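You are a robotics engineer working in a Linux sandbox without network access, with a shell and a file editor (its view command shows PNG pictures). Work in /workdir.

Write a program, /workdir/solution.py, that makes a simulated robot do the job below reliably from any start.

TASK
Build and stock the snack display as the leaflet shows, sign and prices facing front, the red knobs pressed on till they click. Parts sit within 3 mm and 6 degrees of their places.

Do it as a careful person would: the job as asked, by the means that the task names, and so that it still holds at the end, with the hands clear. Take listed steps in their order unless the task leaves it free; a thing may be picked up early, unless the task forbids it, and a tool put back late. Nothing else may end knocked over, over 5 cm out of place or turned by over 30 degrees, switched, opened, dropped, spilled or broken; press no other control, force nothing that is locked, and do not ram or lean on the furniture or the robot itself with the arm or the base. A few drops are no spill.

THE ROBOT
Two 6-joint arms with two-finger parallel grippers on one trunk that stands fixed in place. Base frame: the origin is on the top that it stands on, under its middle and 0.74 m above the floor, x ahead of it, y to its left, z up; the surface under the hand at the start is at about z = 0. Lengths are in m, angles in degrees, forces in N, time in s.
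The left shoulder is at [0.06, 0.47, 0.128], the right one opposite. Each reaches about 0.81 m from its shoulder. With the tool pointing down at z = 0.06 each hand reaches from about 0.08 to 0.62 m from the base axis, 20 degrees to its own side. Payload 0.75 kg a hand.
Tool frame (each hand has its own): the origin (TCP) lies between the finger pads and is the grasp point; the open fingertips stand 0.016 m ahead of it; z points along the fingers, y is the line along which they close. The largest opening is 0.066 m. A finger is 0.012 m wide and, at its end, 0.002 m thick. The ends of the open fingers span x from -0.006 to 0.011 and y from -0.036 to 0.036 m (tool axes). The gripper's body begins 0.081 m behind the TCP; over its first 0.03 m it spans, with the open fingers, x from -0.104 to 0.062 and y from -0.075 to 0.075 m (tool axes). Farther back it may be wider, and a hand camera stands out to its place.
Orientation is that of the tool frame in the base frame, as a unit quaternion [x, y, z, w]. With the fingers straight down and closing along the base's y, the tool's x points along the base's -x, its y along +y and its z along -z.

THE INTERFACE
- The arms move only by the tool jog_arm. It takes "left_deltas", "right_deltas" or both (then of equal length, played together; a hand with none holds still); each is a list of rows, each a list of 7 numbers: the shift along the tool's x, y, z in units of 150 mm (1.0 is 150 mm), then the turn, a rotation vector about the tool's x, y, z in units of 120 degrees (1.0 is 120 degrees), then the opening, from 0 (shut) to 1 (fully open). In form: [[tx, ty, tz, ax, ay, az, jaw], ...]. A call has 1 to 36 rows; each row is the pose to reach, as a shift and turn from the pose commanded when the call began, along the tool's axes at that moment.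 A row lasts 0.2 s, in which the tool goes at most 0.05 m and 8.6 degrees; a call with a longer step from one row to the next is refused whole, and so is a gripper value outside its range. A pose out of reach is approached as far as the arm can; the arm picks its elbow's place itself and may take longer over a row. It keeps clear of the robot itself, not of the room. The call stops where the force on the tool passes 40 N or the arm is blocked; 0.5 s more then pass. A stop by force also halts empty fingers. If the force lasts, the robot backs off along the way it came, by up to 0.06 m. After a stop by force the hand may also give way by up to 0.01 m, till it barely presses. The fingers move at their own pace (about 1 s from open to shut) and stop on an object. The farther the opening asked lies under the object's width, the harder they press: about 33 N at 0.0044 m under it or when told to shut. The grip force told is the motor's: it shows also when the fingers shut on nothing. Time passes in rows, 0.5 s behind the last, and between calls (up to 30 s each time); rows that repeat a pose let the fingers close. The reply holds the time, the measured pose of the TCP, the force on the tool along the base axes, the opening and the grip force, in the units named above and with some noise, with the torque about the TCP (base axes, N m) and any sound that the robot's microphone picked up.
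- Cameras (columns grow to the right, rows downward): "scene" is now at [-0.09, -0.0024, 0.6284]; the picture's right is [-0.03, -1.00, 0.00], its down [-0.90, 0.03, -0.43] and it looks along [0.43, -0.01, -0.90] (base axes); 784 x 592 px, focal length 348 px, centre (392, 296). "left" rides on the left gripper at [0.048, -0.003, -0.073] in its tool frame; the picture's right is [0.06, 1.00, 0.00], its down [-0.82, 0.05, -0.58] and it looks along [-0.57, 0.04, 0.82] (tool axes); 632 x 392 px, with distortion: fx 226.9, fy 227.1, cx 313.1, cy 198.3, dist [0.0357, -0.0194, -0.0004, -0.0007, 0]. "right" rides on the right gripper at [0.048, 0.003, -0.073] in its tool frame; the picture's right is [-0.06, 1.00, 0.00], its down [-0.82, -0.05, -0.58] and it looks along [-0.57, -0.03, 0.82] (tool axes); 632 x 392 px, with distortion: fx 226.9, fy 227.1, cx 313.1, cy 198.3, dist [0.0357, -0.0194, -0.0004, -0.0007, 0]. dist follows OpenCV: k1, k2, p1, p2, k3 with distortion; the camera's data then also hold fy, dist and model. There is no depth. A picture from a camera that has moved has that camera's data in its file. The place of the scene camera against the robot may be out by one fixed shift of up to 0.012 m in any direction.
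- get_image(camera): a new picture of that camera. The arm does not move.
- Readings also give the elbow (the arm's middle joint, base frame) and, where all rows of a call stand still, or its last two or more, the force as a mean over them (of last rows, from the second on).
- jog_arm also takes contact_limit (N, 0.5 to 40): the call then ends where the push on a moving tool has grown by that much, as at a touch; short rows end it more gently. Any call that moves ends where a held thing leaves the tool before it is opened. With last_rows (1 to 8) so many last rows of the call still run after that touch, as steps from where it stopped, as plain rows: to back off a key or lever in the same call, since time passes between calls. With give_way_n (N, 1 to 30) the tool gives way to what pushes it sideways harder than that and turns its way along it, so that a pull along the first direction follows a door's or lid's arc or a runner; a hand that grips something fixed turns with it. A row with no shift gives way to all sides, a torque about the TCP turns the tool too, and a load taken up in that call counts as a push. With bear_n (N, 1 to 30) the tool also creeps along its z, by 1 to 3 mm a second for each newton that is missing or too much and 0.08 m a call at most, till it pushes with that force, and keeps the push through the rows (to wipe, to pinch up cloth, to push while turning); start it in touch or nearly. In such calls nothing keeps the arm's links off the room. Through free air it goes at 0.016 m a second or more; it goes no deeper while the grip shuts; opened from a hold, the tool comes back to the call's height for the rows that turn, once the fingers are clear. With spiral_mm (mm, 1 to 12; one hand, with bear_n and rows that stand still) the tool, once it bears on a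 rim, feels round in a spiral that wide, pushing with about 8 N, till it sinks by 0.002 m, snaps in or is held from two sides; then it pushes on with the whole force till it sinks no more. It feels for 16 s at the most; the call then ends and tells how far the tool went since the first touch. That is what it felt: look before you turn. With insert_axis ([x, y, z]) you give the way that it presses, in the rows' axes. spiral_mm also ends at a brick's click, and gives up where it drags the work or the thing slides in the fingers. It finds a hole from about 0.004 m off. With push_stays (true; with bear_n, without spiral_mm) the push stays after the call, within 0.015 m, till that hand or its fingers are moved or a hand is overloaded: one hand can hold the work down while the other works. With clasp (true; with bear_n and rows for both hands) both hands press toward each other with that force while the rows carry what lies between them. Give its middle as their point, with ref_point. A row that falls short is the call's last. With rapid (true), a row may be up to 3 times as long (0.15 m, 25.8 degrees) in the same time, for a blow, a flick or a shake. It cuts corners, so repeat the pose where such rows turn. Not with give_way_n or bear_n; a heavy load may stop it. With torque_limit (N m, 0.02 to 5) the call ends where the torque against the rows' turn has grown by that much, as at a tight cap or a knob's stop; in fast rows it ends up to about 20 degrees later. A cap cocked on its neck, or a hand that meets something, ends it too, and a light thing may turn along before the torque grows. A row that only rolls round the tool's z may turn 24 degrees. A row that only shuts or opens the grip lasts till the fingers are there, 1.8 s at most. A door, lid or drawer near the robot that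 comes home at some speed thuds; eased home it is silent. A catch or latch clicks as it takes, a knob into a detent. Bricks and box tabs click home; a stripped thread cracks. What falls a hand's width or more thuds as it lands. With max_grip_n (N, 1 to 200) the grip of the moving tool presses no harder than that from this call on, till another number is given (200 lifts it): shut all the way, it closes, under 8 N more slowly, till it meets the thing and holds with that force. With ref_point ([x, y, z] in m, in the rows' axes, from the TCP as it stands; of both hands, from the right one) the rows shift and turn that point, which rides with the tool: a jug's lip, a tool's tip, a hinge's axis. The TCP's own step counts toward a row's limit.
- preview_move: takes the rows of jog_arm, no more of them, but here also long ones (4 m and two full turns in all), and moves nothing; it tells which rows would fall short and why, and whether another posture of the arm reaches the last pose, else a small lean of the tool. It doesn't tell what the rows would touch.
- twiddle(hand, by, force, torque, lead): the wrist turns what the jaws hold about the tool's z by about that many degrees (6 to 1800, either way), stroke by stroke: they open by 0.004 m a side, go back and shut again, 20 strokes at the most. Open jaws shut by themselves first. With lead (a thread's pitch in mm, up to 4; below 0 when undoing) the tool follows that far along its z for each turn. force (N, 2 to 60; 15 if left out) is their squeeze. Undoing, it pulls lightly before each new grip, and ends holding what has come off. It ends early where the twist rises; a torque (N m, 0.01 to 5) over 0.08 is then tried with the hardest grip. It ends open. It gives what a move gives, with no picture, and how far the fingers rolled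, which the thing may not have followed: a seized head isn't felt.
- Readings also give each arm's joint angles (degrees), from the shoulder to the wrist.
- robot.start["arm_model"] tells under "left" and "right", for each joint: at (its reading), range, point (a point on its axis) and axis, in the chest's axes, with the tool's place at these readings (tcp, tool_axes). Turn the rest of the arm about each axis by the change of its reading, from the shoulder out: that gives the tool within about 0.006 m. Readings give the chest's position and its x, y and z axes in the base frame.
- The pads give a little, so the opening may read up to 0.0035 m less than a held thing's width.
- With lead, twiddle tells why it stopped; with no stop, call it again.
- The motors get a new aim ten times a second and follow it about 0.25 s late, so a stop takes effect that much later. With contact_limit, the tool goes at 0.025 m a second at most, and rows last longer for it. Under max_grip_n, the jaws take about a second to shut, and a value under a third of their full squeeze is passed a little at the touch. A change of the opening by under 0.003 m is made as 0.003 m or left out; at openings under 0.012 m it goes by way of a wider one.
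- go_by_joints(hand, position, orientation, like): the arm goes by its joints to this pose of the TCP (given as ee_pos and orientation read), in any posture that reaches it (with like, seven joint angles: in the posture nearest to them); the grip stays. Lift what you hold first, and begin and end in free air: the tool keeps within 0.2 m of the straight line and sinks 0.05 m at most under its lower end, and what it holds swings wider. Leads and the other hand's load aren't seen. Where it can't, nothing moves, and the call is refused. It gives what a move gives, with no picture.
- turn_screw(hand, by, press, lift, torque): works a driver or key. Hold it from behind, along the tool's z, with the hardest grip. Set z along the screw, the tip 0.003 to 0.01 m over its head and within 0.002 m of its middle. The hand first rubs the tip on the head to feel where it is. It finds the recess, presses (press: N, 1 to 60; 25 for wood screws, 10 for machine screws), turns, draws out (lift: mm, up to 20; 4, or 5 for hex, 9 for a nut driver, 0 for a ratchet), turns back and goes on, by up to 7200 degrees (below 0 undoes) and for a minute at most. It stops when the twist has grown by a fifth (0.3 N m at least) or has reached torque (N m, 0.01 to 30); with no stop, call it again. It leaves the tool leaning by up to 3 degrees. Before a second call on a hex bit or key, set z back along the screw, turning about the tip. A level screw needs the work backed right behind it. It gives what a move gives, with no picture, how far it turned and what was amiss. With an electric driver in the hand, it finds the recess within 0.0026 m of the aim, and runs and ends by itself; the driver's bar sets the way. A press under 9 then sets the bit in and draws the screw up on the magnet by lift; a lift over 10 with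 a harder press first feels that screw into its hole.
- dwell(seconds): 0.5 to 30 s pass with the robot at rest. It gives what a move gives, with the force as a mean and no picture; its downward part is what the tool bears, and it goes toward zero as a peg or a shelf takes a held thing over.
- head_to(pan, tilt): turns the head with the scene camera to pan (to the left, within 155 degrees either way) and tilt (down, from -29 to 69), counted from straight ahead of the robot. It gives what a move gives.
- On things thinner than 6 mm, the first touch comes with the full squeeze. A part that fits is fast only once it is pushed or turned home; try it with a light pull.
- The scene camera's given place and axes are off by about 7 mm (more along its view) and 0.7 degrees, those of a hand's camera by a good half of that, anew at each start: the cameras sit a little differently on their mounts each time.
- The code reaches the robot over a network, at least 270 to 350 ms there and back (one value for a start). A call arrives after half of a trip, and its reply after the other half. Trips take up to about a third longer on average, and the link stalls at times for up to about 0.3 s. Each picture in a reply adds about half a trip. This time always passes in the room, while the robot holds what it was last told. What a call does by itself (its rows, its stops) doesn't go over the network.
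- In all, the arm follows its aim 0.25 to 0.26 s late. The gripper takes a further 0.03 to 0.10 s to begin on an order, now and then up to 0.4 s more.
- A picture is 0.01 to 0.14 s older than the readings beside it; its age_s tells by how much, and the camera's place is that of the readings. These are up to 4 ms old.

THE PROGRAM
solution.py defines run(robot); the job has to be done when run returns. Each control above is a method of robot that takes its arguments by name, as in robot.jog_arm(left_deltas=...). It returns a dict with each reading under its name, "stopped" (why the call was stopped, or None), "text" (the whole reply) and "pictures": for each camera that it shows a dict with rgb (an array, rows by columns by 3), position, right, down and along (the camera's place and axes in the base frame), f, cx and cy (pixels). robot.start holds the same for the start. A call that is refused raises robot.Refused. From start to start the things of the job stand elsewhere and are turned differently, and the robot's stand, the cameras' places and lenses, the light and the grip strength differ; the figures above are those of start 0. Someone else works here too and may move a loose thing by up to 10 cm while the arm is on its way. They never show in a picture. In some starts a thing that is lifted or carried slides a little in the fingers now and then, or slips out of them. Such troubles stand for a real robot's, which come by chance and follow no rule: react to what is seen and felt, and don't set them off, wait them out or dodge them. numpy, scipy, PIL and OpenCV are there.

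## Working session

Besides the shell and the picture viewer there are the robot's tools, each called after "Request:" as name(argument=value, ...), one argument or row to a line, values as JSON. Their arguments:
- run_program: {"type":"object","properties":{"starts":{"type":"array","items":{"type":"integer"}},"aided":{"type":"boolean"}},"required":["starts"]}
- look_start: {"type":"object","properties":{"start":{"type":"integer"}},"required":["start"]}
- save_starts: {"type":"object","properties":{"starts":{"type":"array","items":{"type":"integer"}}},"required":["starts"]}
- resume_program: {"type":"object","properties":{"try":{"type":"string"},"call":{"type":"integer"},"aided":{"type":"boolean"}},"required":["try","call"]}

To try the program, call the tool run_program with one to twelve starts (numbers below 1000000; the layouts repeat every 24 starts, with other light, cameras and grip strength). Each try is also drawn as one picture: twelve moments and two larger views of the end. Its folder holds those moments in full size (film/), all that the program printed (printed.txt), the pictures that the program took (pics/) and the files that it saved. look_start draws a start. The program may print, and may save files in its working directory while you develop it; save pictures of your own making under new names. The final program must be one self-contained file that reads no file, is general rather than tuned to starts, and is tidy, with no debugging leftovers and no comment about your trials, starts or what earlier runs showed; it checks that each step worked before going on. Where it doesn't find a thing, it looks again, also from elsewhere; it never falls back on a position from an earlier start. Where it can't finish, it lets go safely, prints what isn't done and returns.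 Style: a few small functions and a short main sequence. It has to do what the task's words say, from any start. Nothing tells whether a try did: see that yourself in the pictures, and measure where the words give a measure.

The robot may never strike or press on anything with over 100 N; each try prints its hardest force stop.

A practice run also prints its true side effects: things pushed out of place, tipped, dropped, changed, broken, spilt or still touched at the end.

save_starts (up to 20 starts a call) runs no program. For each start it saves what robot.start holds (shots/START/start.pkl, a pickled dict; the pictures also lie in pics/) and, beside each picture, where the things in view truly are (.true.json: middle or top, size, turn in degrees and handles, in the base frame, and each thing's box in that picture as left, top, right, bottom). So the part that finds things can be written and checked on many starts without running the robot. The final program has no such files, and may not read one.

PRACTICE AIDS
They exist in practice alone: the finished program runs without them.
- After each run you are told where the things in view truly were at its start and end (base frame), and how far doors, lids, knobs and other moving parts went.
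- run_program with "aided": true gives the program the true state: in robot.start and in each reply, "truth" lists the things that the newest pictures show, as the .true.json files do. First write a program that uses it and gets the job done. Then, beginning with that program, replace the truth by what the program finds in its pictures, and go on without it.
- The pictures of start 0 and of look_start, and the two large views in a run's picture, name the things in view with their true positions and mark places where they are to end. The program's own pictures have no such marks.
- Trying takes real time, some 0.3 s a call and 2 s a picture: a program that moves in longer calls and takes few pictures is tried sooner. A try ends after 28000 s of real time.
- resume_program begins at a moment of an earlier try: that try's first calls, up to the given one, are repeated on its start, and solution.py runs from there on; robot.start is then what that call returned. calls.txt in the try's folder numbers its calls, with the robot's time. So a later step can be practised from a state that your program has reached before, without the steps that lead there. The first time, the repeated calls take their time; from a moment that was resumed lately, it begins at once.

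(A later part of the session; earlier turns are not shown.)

```bash
cd /workdir && cat src/h_job.py | sed -n 1,330p
```

```text
# ---------------------------------------------------------------- the job

class Seat:
    """Where a part goes in. Its mouth lies amid one or two points (mm) of the parts that bear it; it sinks by depth from there."""

    def __init__(self, name, kind, bearers, depth, colour=None):
        self.name, self.kind, self.bearers, self.depth, self.colour = name, kind, bearers, depth * MM, colour
        self.part = None

    def points(self):
        return np.array([carry(seat.part.pose(), np.array([point]) * MM)[0] for seat, point in self.bearers])

    def mouth(self, world):
        points, T = self.points(), world.plinth.pose()
        along = T[:3, :3].T @ (points[-1] - points[0])
        T[:3, 3] = points.mean(0)
        return T @ spin(Z, np.arctan2(along[Y], along[X] + 1e-9))

    def ready(self):
        return not self.part and all(seat.part for seat, _ in self.bearers)

    def takes(self, part):
        return part.kind == self.kind and self.colour in (None, part.colour) and not part.seated

    def home(self, world):
        return self.mouth(world) @ shift(z=-self.depth)

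    def fill(self, world, part):
        part.reset(world.plinth, inv(world.plinth.pose()) @ self.home(world), doubt(0.4, 0.4, 0.3, 0.5))
        part.seated, part.missed, self.part = True, 0, part

    def vacate(self):
        self.part.attach(None)
        self.part.seated, self.part = False, None


def leaflet_steps(world):
    """The seats, in the order of the leaflet."""
    plinth, hands = Seat('plinth', 'plinth', [], 0), {'left': -1, 'right': 1}
    plinth.part = world.plinth
    masts = [Seat(f'{name} mast', 'mast', [(plinth, (s * MAST_X, MAST_Y, PLATE))], SOCKET) for name, s in hands.items()]
    header = Seat('header', 'header', [(mast, (0, 0, 208)) for mast in masts], 67)
    knobs = [Seat(f'{name} knob', 'knob', [(mast, (0, 0, 208))], 10) for name, mast in zip(hands, masts)]
    risers = [Seat(f'{name} riser', 'riser', [(plinth, (s * PEG_X, REAR_ROW, 36))], 14) for name, s in hands.items()]
    shelves = {'lower': Seat('lower shelf', 'shelf', [(plinth, (s * PEG_X, FRONT_ROW, 36)) for s in (-1, 1)], 14),
               'upper': Seat('upper shelf', 'shelf', [(riser, (0, 0, 54)) for riser in risers], 14)}
    bags = [Seat(f'{row} {colour} bag', 'bag', [(shelves[row], (COLUMNS[colour] + s * 26, 0, 24)) for s in (-1, 1)], 16, colour)
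            for row in ('upper', 'lower') for colour in ('green', 'pink', 'blue')]
    tags = [Seat(f'{colour} tag', 'tag', [(plinth, (x, TAG_ROW, PLATE))], 12, colour) for colour, x in COLUMNS.items()]
    return masts + [header] + knobs + risers + list(shelves.values()) + bags + tags


DOWN, AWKWARD, CLEAR, OFTEN = -np.eye(3)[Z], 8, 0.5, 3
LOOKOUTS = np.array([(x, y, 0.02) for x in (0.1, 0.3, 0.52) for y in (-0.38, -0.13, 0.13, 0.38)])


def plan_seating(world, part, seat):
    """A fallen header cannot be stood up on the table; if need be it goes on the masts back to front, to be gripped anew there."""
    try:
        return plan_move(world, part, seat.home(world), seat.depth + 8 * MM)
    except Trouble:
        if part.kind != 'header' or not fallen(part):
            raise
    move = plan_move(world, part, seat.home(world) @ spin(Z, np.pi), seat.depth + 8 * MM)
    if move.spot is None:
        move.put_turn = spin(Z, np.pi) @ move.put_turn
    return move


def choose(world, seat):
    """The part for a seat, and its next move."""
    moves, trouble = [], Trouble(f'no {seat.kind} is to be seen')
    for part in filter(seat.takes, world.known()):
        try:
            moves.append((part, plan_seating(world, part, seat)))
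        except Trouble as error:
            trouble = error
    if not moves:
        raise trouble
    return min(moves, key=lambda entry: entry[1].cost)


def clear_spot(world, seat):
    """Returns a loose part that stands where the one for a seat would change hands, with a move that gets it out of the way."""
    bare, same_seat = copy.deepcopy((world, seat))
    for part in bare.loose():
        part.known = part is bare.plinth or same_seat.takes(part)
    move = choose(bare, same_seat)[1]
    if move.spot is None or move.cost > FAR_FETCHED:
        return None
    return move_away(world, neighbours(world, move.spot[:3, 3], list(filter(seat.takes, world.parts))), move.spot[:3, 3])


def next_move(world, seat):
    """Where the parts for a seat are hemmed in, or have no spot to change hands at, another has to be moved first."""
    clearings = [make_room(world, part) for part in filter(seat.takes, world.known())]
    if clearings and all(clearings):
        return clearings[0]
    part, move = choose(world, seat)
    return (move.cost > FAR_FETCHED and clear_spot(world, seat)) or (part, move)


def foresee(world, seats):
    """Builds in thought. Returns a part that the display would be in the way of by its turn, with a move that prevents it."""
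    future, seats = copy.deepcopy((world, seats))
    for seat in seats:
        waiting = list(filter(seat.takes, future.known()))
        if not (waiting and seat.ready()):
            continue
        part, cost = waiting[0], np.inf
        with contextlib.suppress(Trouble):
            part, move = choose(future, seat)
            cost = move.cost
        if cost > AWKWARD:
            with contextlib.suppress(Trouble):
                real = world.parts[future.parts.index(part)]
                early = plan_move(world, real, seat.home(future), seat.depth + 8 * MM, Room.of(future, [part]))
                if early.cost < min(cost - 2, FAR_FETCHED):
                    return real, early
        part.local, part.seated, seat.part = seat.home(future), True, part
    return None


def sits(part, home):
    """A seat holds a part from all sides, so what tells most is whether it has gone down."""
    off, tilt = carry(inv(home), part.middle()[None])[0] - part.shape.middle, step_of(inv(home) @ part.pose())[3:]
    return -15 * MM < off[Z] < 4 * MM and norm(off[:2]) < 5 * MM and norm(tilt[:2 + bool(part.shape.turns)]) < 8 * DEG


class Insertion:
    """Rolls a held part into its seat; where it stands on the rim, lifts it and tries again a little aside, or from another side."""

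    def __init__(self, job, arm, seat, turn):
        self.job, self.world, self.arm, self.part, self.seat, self.turn = job, job.world, arm, arm.load, seat, turn
        self.supports = list(dict.fromkeys([self.world.plinth] + [bearer.part for bearer, _ in seat.bearers]))
        self.aside, self.give = np.eye(4), 2 * MM * (self.part.kind == 'bag')
        self.way = self.entries()[0]

    def entries(self):
        """The ways in for the part as it lies in the fingers now."""
        arm, T = self.arm, self.place(shift(z=-self.seat.depth))
        palm, pads = arm_gaps(Room.of(self.world, [self.part]), arm.side, inverse(arm.side, T), arm.grip.width)
        swung = np.any(abs(step_of(arm.grip.pose @ self.part.local)[3:]) > np.array([20, 20, 9]) * DEG)
        if swung or palm < -MM or pads < -3 * MM or excess(readings(self.world, arm.side, T)) > DEG:
            raise Trouble(f'the {self.part} has shifted in the fingers')
        return best_entries(self.world, arm.side, self.part, arm.grip.width, self.place)

    def place(self, T):
        """The pose of the hand that holds the part at T over the mouth."""
        return self.seat.mouth(self.world) @ self.aside @ T @ self.turn @ inv(self.part.local)

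    def where(self):
        return step_of(inv(self.seat.mouth(self.world) @ self.aside) @ self.part.pose() @ inv(self.turn))

    def slant(self):
        """How much higher than its middle one end of a long part is."""
        return abs(self.where()[4]) * norm(np.ptp(self.seat.points(), axis=0)) / 2

    def height(self):
        """How far the highest point of the part's foot is over the mouth."""
        off, (half_x, half_y) = self.where(), TIPS[self.part.kind][:2]
        return off[Z] + abs(off[3]) * half_y * MM + max(abs(off[4]) * half_x * MM, self.slant())

    def look(self):
        verdicts = self.job.look(self.arm, self.part, *self.supports)
        if {verdicts.get(support) for support in self.supports} - {None} == {False} and self.where()[Z] > 0:
            before = self.seat.points()
            self.job.glance()
            if norm(self.seat.points() - before).max() > 8 * MM:
                raise Trouble(f'the place for the {self.part} is not where it was')

    def come_over(self):
        """Stops nearby, where the load and the fingers hide least of the seat."""
        arm, world, T = self.arm, self.world, self.place(shift(z=10 * MM) @ self.way[0])
        route, best = Route(world, arm.side, arm.grip.width, self.part), (-1, T)
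        for offset in [np.zeros(3)] + [np.r_[at, z] * MM for z in (5, 35) for radius in (22, 45) for at in disc(radius, corners=8)]:
            poses = shift(*np.outer([1, 0.6, 0.3], offset).T) @ T
            reached = within_limits(readings(world, arm.side, poses)).all()
            if reached and np.all(route.gaps(inverse(arm.side, poses)).T > [15 * MM, 10 * MM, 6 * MM]):
                sight = np.sqrt(world.sight(arm.side, poses[0], self.supports, self.seat.points())).sum() / (1 + 4 * norm(offset))
                best = max(best, (sight, poses[0]), key=lambda option: option[0])
        arm.travel(best[1])
        self.look()

    def line_up(self, extra=0.0):
        """Comes down to the mouth the way the entry goes on, which takes up the joints' slack."""
        arm, lift = self.arm, shift(z=max(0, 6 * MM + extra - self.where()[Z])) @ self.arm.tool.pose()
        first, second = (self.place(shift(z=extra) @ T) for T in self.way[:2])
        arm.must_follow(arm.line(lift, 5 * MM) + arm.line(first, start=lift) + [arm.tool.reading_for(second)], 0.6, ease=False)
        if not extra:
            self.look()
        return norm(self.where()[:3] - self.way[1, :3, 3]) < 2.2 * MM

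    def roll_in(self):
        """Tells whether the part has dipped into the mouth; a soft bag seems to do so a little even on the rim."""
        for k, station in enumerate(self.way[2:], 2):
            if self.arm.step(self.place(station), free=k == 2) or self.where()[Z] > max(station[Z, 3] + 5 * MM, -1.5 * MM):
                break
        self.look()
        return self.height() < -3.5 * MM - self.give and norm(self.where()[:2]) < 5 * MM and self.slant() < 1.5 * MM

    def sink(self):
        """Goes down in stages for as long as the part is seen to follow; the last bit it falls by itself."""
        self.aside, depth = np.eye(4), self.seat.depth
        for stage in range(5):
            before = self.height()
            goal = max(before - (12 + 30 * stage) * MM, -depth - MM)
            self.arm.follow(self.arm.line(self.place(shift(z=goal))), 0.7, ease=False, free=False, contact_limit=25)
            self.look()
            stuck = norm(self.where()[3:5]) > 8 * DEG or self.slant() > 4 * MM or (stage and self.height() > before - 1.5 * MM)
            if stuck or self.height() < 4.5 * MM - depth:
                break
        return self.height() < -min(depth / 2, 12 * MM) - self.give and norm(self.where()[:2]) < 5 * MM and self.slant() < 4 * MM

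    def level(self):
        """A part that is in with one end only is wedged there, and would take its bearer along if it were lifted so."""
        if self.slant() > 1.5 * MM:
            self.arm.follow(self.arm.line(self.place(shift(z=self.height()))), 0.5, free=False)

    def check_bearers(self):
        """A failed try may have drawn a bearer along. The part then rises upright, so that nothing stays hanging in it."""
        picture = self.job.glance()
        gone = [bearer for bearer in self.supports[1:] if bearer.missed > 1]
        if gone or (self.part.kind == 'knob' and self.job.leans(picture)):
            for bearer in gone:
                bearer.missed = OFTEN
            upright = self.place(shift(z=15 * MM))
            self.arm.must_follow(self.arm.line(upright) + self.arm.line(shift(z=60 * MM) @ upright, start=upright), 0.5)
            raise Trouble(f'what is to bear the {self.part} has moved')

    def click(self):
        """Presses harder and harder till the click is heard, and eases off."""
        for force in (14, 20, 26):
            if not self.arm.clicked:
                self.arm.press(force)
        self.arm.press(1, 20)
        if not self.arm.clicked:
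            self.look()
        return self.arm.clicked or (self.where()[Z] < -9 * MM and norm(self.where()[:2]) < 3 * MM)

    def run(self):
        self.come_over()
        for attempt in range(8):
            ways = self.entries()
            self.way = ways[attempt // 2 % len(ways)]
            self.line_up(8 * MM)
            self.aside = shift(*RANDOM.normal(0, 0.25 * MM * min(attempt, 5), 3) * [1, 1, 0.6])
            any(self.line_up() for _ in range(3))
            if any(attempt or bearer.missed > 1 for bearer in self.supports[1:]):
                self.check_bearers()
            hooked = self.roll_in()
            if (hooked or self.arm.clicked) and self.click() if self.part.kind == 'knob' else hooked and self.sink():
                return
            self.level()
        raise Trouble(f'the {self.part} does not go in')


class Job:
    def __init__(self, robot):
        self.robot, start = robot, robot.start
        self.world = World({side: joints_in(start, side) for side in SIDES}, start['pictures'])
        self.arms = {side: Arm(robot, self.world, side) for side in SIDES}
        self.seats, self.upset = leaflet_steps(self.world), False
        self.sign = next(seat for seat in self.seats if seat.kind == 'header')
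        for side in SIDES:
            self.world.align_camera(self.world.picture(side, start['pictures'][side]))

    def snap(self, camera):
        return self.world.picture(camera, self.robot.get_image(camera=camera)['pictures'][camera])

    def look(self, arm, *subjects):
        """Takes a picture from a hand, and tells which of the subjects are where they are thought to be."""
        for part in subjects:
            if part is arm.load:
                part.loosen(SLIP / 64, arm.tool.pose())
            else:
                part.loosen(doubt(0.3, 0.15, 0.15, 0.2) if part.parent else doubt(0.3, 0, 0, 0.2), shift(*part.middle()))
        return self.world.track(self.snap(arm.side), subjects)

    def check(self, arm, part):
        if self.look(arm, part).get(part) is False:
            part.doubted = True
            raise Trouble(f'the {part} is not where it was')

    def glance(self):
        """Checks the loose parts with the scene camera, and finds those that have moved."""
        world, picture = self.world, self.snap('scene')
        for part in world.loose():
            part.loosen(doubt(0.5, 0, 0, 0.3), shift(*part.middle()))
        verdicts = world.track(picture, world.loose())
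        for part in world.parts:
            if not part.parent and not verdicts.get(part) and (part in verdicts or not part.known):
                detect(world, picture, part)
            if part is world.plinth and not world.leaflet:
                world.leaflet, world.wall = find_leaflet(world, picture), find_wall(picture)
        return picture

    def survey(self):
        for arm in self.arms.values():
            arm.park()
        self.glance()

    def views(self, target, count, sides=()):
        """Takes a hand to views of a point, one after the other; the nearer hand goes first."""
        for side in sorted(SIDES, key=lambda side: norm(shoulder(side) - target)):
            for T in viewpoints(self.world, side, target, count, sides):
                arm = self.use(side)
                arm.travel(T)
                yield arm

    def spy(self, part, target, count):
        """Looks for a part from some views of a point, and tells whether the last of them shows it clearly and from near."""
        clear = False
        for arm in itertools.islice(self.views(target, count), count):
            picture = self.snap(arm.side)
            mark = self.world.track(picture, [part]).get(part) or 0
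            mark = detect(self.world, picture, part, max(0.45, mark + 0.03)) or mark
            clear = mark > CLEAR and norm(part.middle() - arm.tool.pose()[:3, 3]) < 0.26 + self.world.floor()
        return clear

    def search(self, part):
        """Looks from a hand where a part was seen last, and then all over the table; a fallen part is looked at from more sides."""
        last = part.middle() * [1, 1, 0.2]
        for target in [last, last] + sorted(LOOKOUTS, key=lambda lookout: norm(lookout - last)):
            if self.spy(part, target, 1) and (not fallen(part) or self.spy(part, part.middle(), 3)):
                part.doubted, part.searches = False, 0
                return
        part.known, part.doubted, part.searches = False, True, part.searches + 1
```

```bash
cd /workdir && cat src/h_job.py | sed -n 330,600p; cat build.sh; cat dev/only.py
```

```text
        part.known, part.doubted, part.searches = False, True, part.searches + 1
        raise Trouble(f'the {part} is not to be found')

    def read_print(self, part):
        """Either face tells which is the front; only the front tells which way is up."""
        views = self.views(part.middle(), 2, [part.pose()[:3, Y], -part.pose()[:3, Y]])
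        while part.print_votes < 1 and (arm := next(views, None)):
            self.check(arm, part)
        if part.print_votes < 0.3:
            part.doubted = True
            raise Trouble(f'the print on the {part} is not to be seen')
        views = self.views(part.middle(), 1, [-part.pose()[:3, Y]])
        while part.maybe_inverted and part.pose()[Z, Y] < 0.5 and (arm := next(views, None)):
            self.check(arm, part)

    def begin(self):
        """Finds all parts, and looks at the plinth from several sides, which tells how the arms' readings are off."""
        for arm in self.arms.values():
            arm.rise()
        self.robot.head_to(pan=0, tilt=58)
        self.survey()
        if not self.world.plinth.known:
            raise Trouble('the plinth is not to be seen')
        for arm in self.views(self.world.plinth.middle(), 3):
            self.check(arm, self.world.plinth)
        self.find_all()

    def find_all(self):
        """Searches for the parts that are in doubt or unseen, the tallest first."""
        for part in sorted(self.world.parts, key=lambda part: -part.shape.middle[Z]):
            if not part.parent and (part.doubted or not part.known) and part.searches < 2:
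                with contextlib.suppress(Trouble):
                    self.search(part)

    def use(self, side):
        """Gets the other arm out of the way of this one."""
        self.arms['left' if side == 'right' else 'right'].park()
        return self.arms[side]

    def grasp(self, arm, part, move):
        def hand(back=0.0):
            return part.pose() @ move.pick_turn @ move.grip.pose @ shift(z=-back)

        before = part.pose()
        part.tried[arm.side, move.grip] += 1
        arm.spread(opening_for(move.grip.width, PICK_PLAY))
        arm.travel(hand(move.grip.back))
        self.check(arm, part)
        if norm(step_of(inv(before) @ part.pose())[3:]) > 25 * DEG and part.shape.turns:
            raise Trouble(f'the {part} is turned another way')
        if norm(arm.tool.pose()[:3, 3] - hand(move.grip.back)[:3, 3]) > 25 * MM:
            arm.must_follow(arm.line(hand(move.grip.back)))
            self.check(arm, part)
        arm.approach(hand(), hand()[:3, Z] * move.grip.back, 1.8 * MM)
        arm.take(part, move)

    def pick(self, arm, part, move):
        self.grasp(arm, part, move)
        arm.must_follow(arm.line(shift(z=LIFT * (2.2 if part.pose()[Z, 3] > 0.14 else 1)) @ arm.tool.pose()))
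        self.look(arm, part)

    def set_down(self, arm, move):
        """Leaves the load at a spot on the table."""
        def over(height):
            return shift(z=height) @ move.spot @ move.put_turn @ inv(part.local)

        part = arm.load
        arm.travel(over(LIFT))
        self.look(arm, part)
        arm.approach(over(3 * MM), DOWN * 15 * MM, 4 * MM, ease=False)
        arm.step(over(-2 * MM), free=False)
        arm.release(PICK_PLAY)
        part.turn(inv(move.put_turn))
        part.loosen(doubt(1.5, 1.5, 3, 2))
        T = shift(z=-carry(move.spot, part.shape.corners)[:, Z].min()) @ move.spot
        A = adjoint(inv(T) @ shift(*part.middle()))
        part.pin(None, T, A @ doubt(50, 0.2, 0.15, 50) @ A.T)
        arm.back_off()
        self.check(arm, part)

    def shift_part(self, part, move):
        arm = self.use(move.side)
        self.pick(arm, part, move)
        self.set_down(arm, move)
        part.tried[arm.side, move.grip] -= 1

    def insert(self, arm, seat, turn):
        """Brings the load into its seat; one that leaves the fingers right there may have fallen in."""
        part = arm.load
        try:
            Insertion(self, arm, seat, turn).run()
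        except Trouble:
            if arm.load or norm(part.pose()[:3, 3] - seat.home(self.world)[:3, 3]) > seat.depth + 15 * MM:
                raise
            part.known, part.doubted = True, False
        self.leave(arm, part, seat)

    def leave(self, arm, part, seat):
        """Lets go of a part in its seat, and checks that it sits there; a knob's click is proof of that."""
        pressed, level = part.kind == 'knob', (seat.home(self.world) @ arm.grip.pose)[Z, 3]
        arm.release(widest_play(self.world, arm.side, part, arm.grip), 8 * MM * pressed)
        seat.fill(self.world, part)
        part.missed = OFTEN
        arm.back_off(max(0, level + 10 * MM - arm.tool.pose()[Z, 3]) * pressed)
        if not (arm.clicked and pressed):
            self.verify(seat, arm)

    def verify(self, seat, *arms):
        """Looks at a seat, from up to three sides, till its part is plain to see; one that does not sit there counts as loose again."""
        world, part, amiss = self.world, seat.part, False
        for leeway, arm in zip((1, 4, 7), itertools.chain(arms, self.views(part.middle(), 3))):
            part.loosen(doubt(leeway, 6, 1.5 if part.kind == 'mast' else 2 * leeway, 1 + leeway))
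            part.missed = 1
            verdict = self.look(arm, part, world.plinth).get(part)
            if verdict is not None and not (verdict and sits(part, seat.home(world))):
                amiss = True
            elif not part.missed:
                break
        if amiss and (part.missed or not sits(part, seat.home(world))):
            seat.vacate()
            part.doubted = True
            raise Trouble(f'the {part} does not sit in its place')
        seat.fill(world, part)

    def recheck(self, misses):
        """Goes to see a seated part that pictures have missed so often; one that bears another, or is locked, must be there."""
        bearers = [bearer for seat in self.seats if seat.part for bearer, _ in seat.bearers]
        for seat in self.seats:
            if seat.part and seat.part.missed >= misses and seat not in bearers and seat.kind not in ('header', 'knob'):
                self.verify(seat)

    def leans(self, picture):
        """Whether the masts have rocked over in their sockets with the header on them; they do not come back by themselves."""
        world, header = self.world, self.sign.part
        sockets = world.plinth.pose() @ shift(y=MAST_Y * MM, z=(PLATE - SOCKET) * MM)
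        header.loosen(np.diag(np.square(np.r_[0, 0, 0, 4, 2, 2] * DEG)), sockets)
        if world.confirm(picture, header) and not sits(header, self.sign.home(world)):
            return True
        self.sign.fill(world, header)
        return False

    def review(self):
        """Glances over the table; a sign that leans is taken by the header and drawn upright."""
        world, header = self.world, self.sign.part
        for _ in range(4):
            picture = self.glance()
            if not (header and self.leans(picture)):
                return
            take = cheapest(ways_to_take(world, Room.of(world, [header]), header))
            arm = self.use(take.side)
            self.grasp(arm, header, Move(take.cost, take, take))
            with contextlib.suppress(Trouble):
                arm.follow(arm.line(self.sign.home(world) @ inv(header.local), 5 * MM), 0.5, contact_limit=25)
            arm.release(PICK_PLAY)
            self.sign.fill(world, header)
            arm.back_off()
            arm.park()
        raise Trouble('the sign stays leaning')

    def prepare(self):
        """Moves those parts beforehand that the display would be in the way of."""
        for part in self.world.loose():
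            if part.kind in PRINTS:
                self.read_print(part)
        for _ in range(8):
            if not (early := foresee(self.world, self.seats)):
                return
            self.shift_part(*early)
            self.glance()

    def install(self, seat):
        """Brings a part to a seat, setting it down to grip it anew as often as that takes."""
        world = self.world
        if not any(map(seat.takes, world.known())):
            self.search(next(filter(seat.takes, world.parts)))
        for _ in range(8):
            for part in filter(seat.takes, world.known()):
                if seat.kind in PRINTS:
                    self.read_print(part)
                if seat.kind != 'knob' and not part.doubted and sits(part, seat.home(world)):
                    seat.fill(world, part)
                    return self.verify(seat)
            part, move = next_move(world, seat)
            if move.spot is not None:
                self.shift_part(part, move)
                continue
            arm, unsure = self.use(move.side), part.kind == 'header' and fallen(part)
            self.pick(arm, part, move)
            self.insert(arm, seat, move.put_turn)
            if not unsure:
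                return None
            seat.vacate()
            part.print_votes, part.maybe_inverted = 0.0, True
        raise Trouble(f'the {seat.kind} does not get nearer to its place')

    def empty_seats(self):
        return [seat for seat in self.seats if not seat.part]

    def advance(self):
        """Checks what stands, and fills the first empty seat; after the last, checks everything once more."""
        self.review()
        self.recheck(OFTEN)
        for seat in self.empty_seats()[:1]:
            self.install(seat)
        if not self.empty_seats():
            self.survey()
            self.recheck(1)

    def recover(self):
        """Empties the hands, and finds out anew where everything is."""
        for arm in self.arms.values():
            arm.settle()
        self.glance()
        self.survey()
        for arm in self.arms.values():
            if arm.load:
                self.set_down(arm, plan_riddance(self.world, arm.load, arm.present_use()))
        self.find_all()

    def persist(self, step, *arguments, tries=4):
        """Tries a step till it works, and tells whether it did."""
        for _ in range(tries):
            try:
                if self.upset:
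                    self.recover()
                    self.upset = False
                step(*arguments)
                return True
            except (Trouble, self.robot.Refused, ValueError, ArithmeticError) as trouble:
                print(f'Trouble: {trouble}')
                self.upset = True
        return False

    def build(self):
        for _ in range(2 * len(self.seats)):
            if self.world.rearranged:
                self.persist(self.prepare)
                self.world.rearranged = False
            if not (self.persist(self.advance, tries=10) and self.empty_seats()):
                return

    def finish(self):
        """Leaves the hands empty and clear, and tells what is not done."""
        if not self.persist(self.survey):
            for arm in self.arms.values():
                with contextlib.suppress(Trouble, self.robot.Refused):
                    arm.let_down()
        upright = self.persist(self.review)
        missing = [seat.name for seat in self.seats if not seat.part or (seat is self.sign and not upright)]
        print('Not in place: ' + ', '.join(missing) if missing else 'The display is built and stocked.')


def run(robot):
    job = Job(robot)
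    if job.persist(job.begin):
        job.build()
    job.finish()
#!/bin/bash
# usage: build.sh [extra dev files...]  -> solution.py
cd /workdir; python - "$@" <<'P'
import sys,glob
parts=[open(f).read().strip('\n') for f in sorted(glob.glob('src/*.py'))+sys.argv[1:]]
open('solution.py','w').write('\n\n\n'.join(parts)+'\n'); compile(open('solution.py').read(),'solution.py','exec')
P
wc -l solution.py
ONLY = dict(line.strip().split(':') for line in open('/workdir/dev/ONLY')) if os.path.exists('/workdir/dev/ONLY') else {}
def only_build(self):
    kinds = ONLY.get(os.getcwd().split('start')[-1], ONLY.get('*', '')).split()
    for seat in self.seats:
        if not seat.part and (any(k in seat.name for k in kinds) or not kinds):
            self.persist(self.install, seat, tries=3)
Job.build = only_build
```

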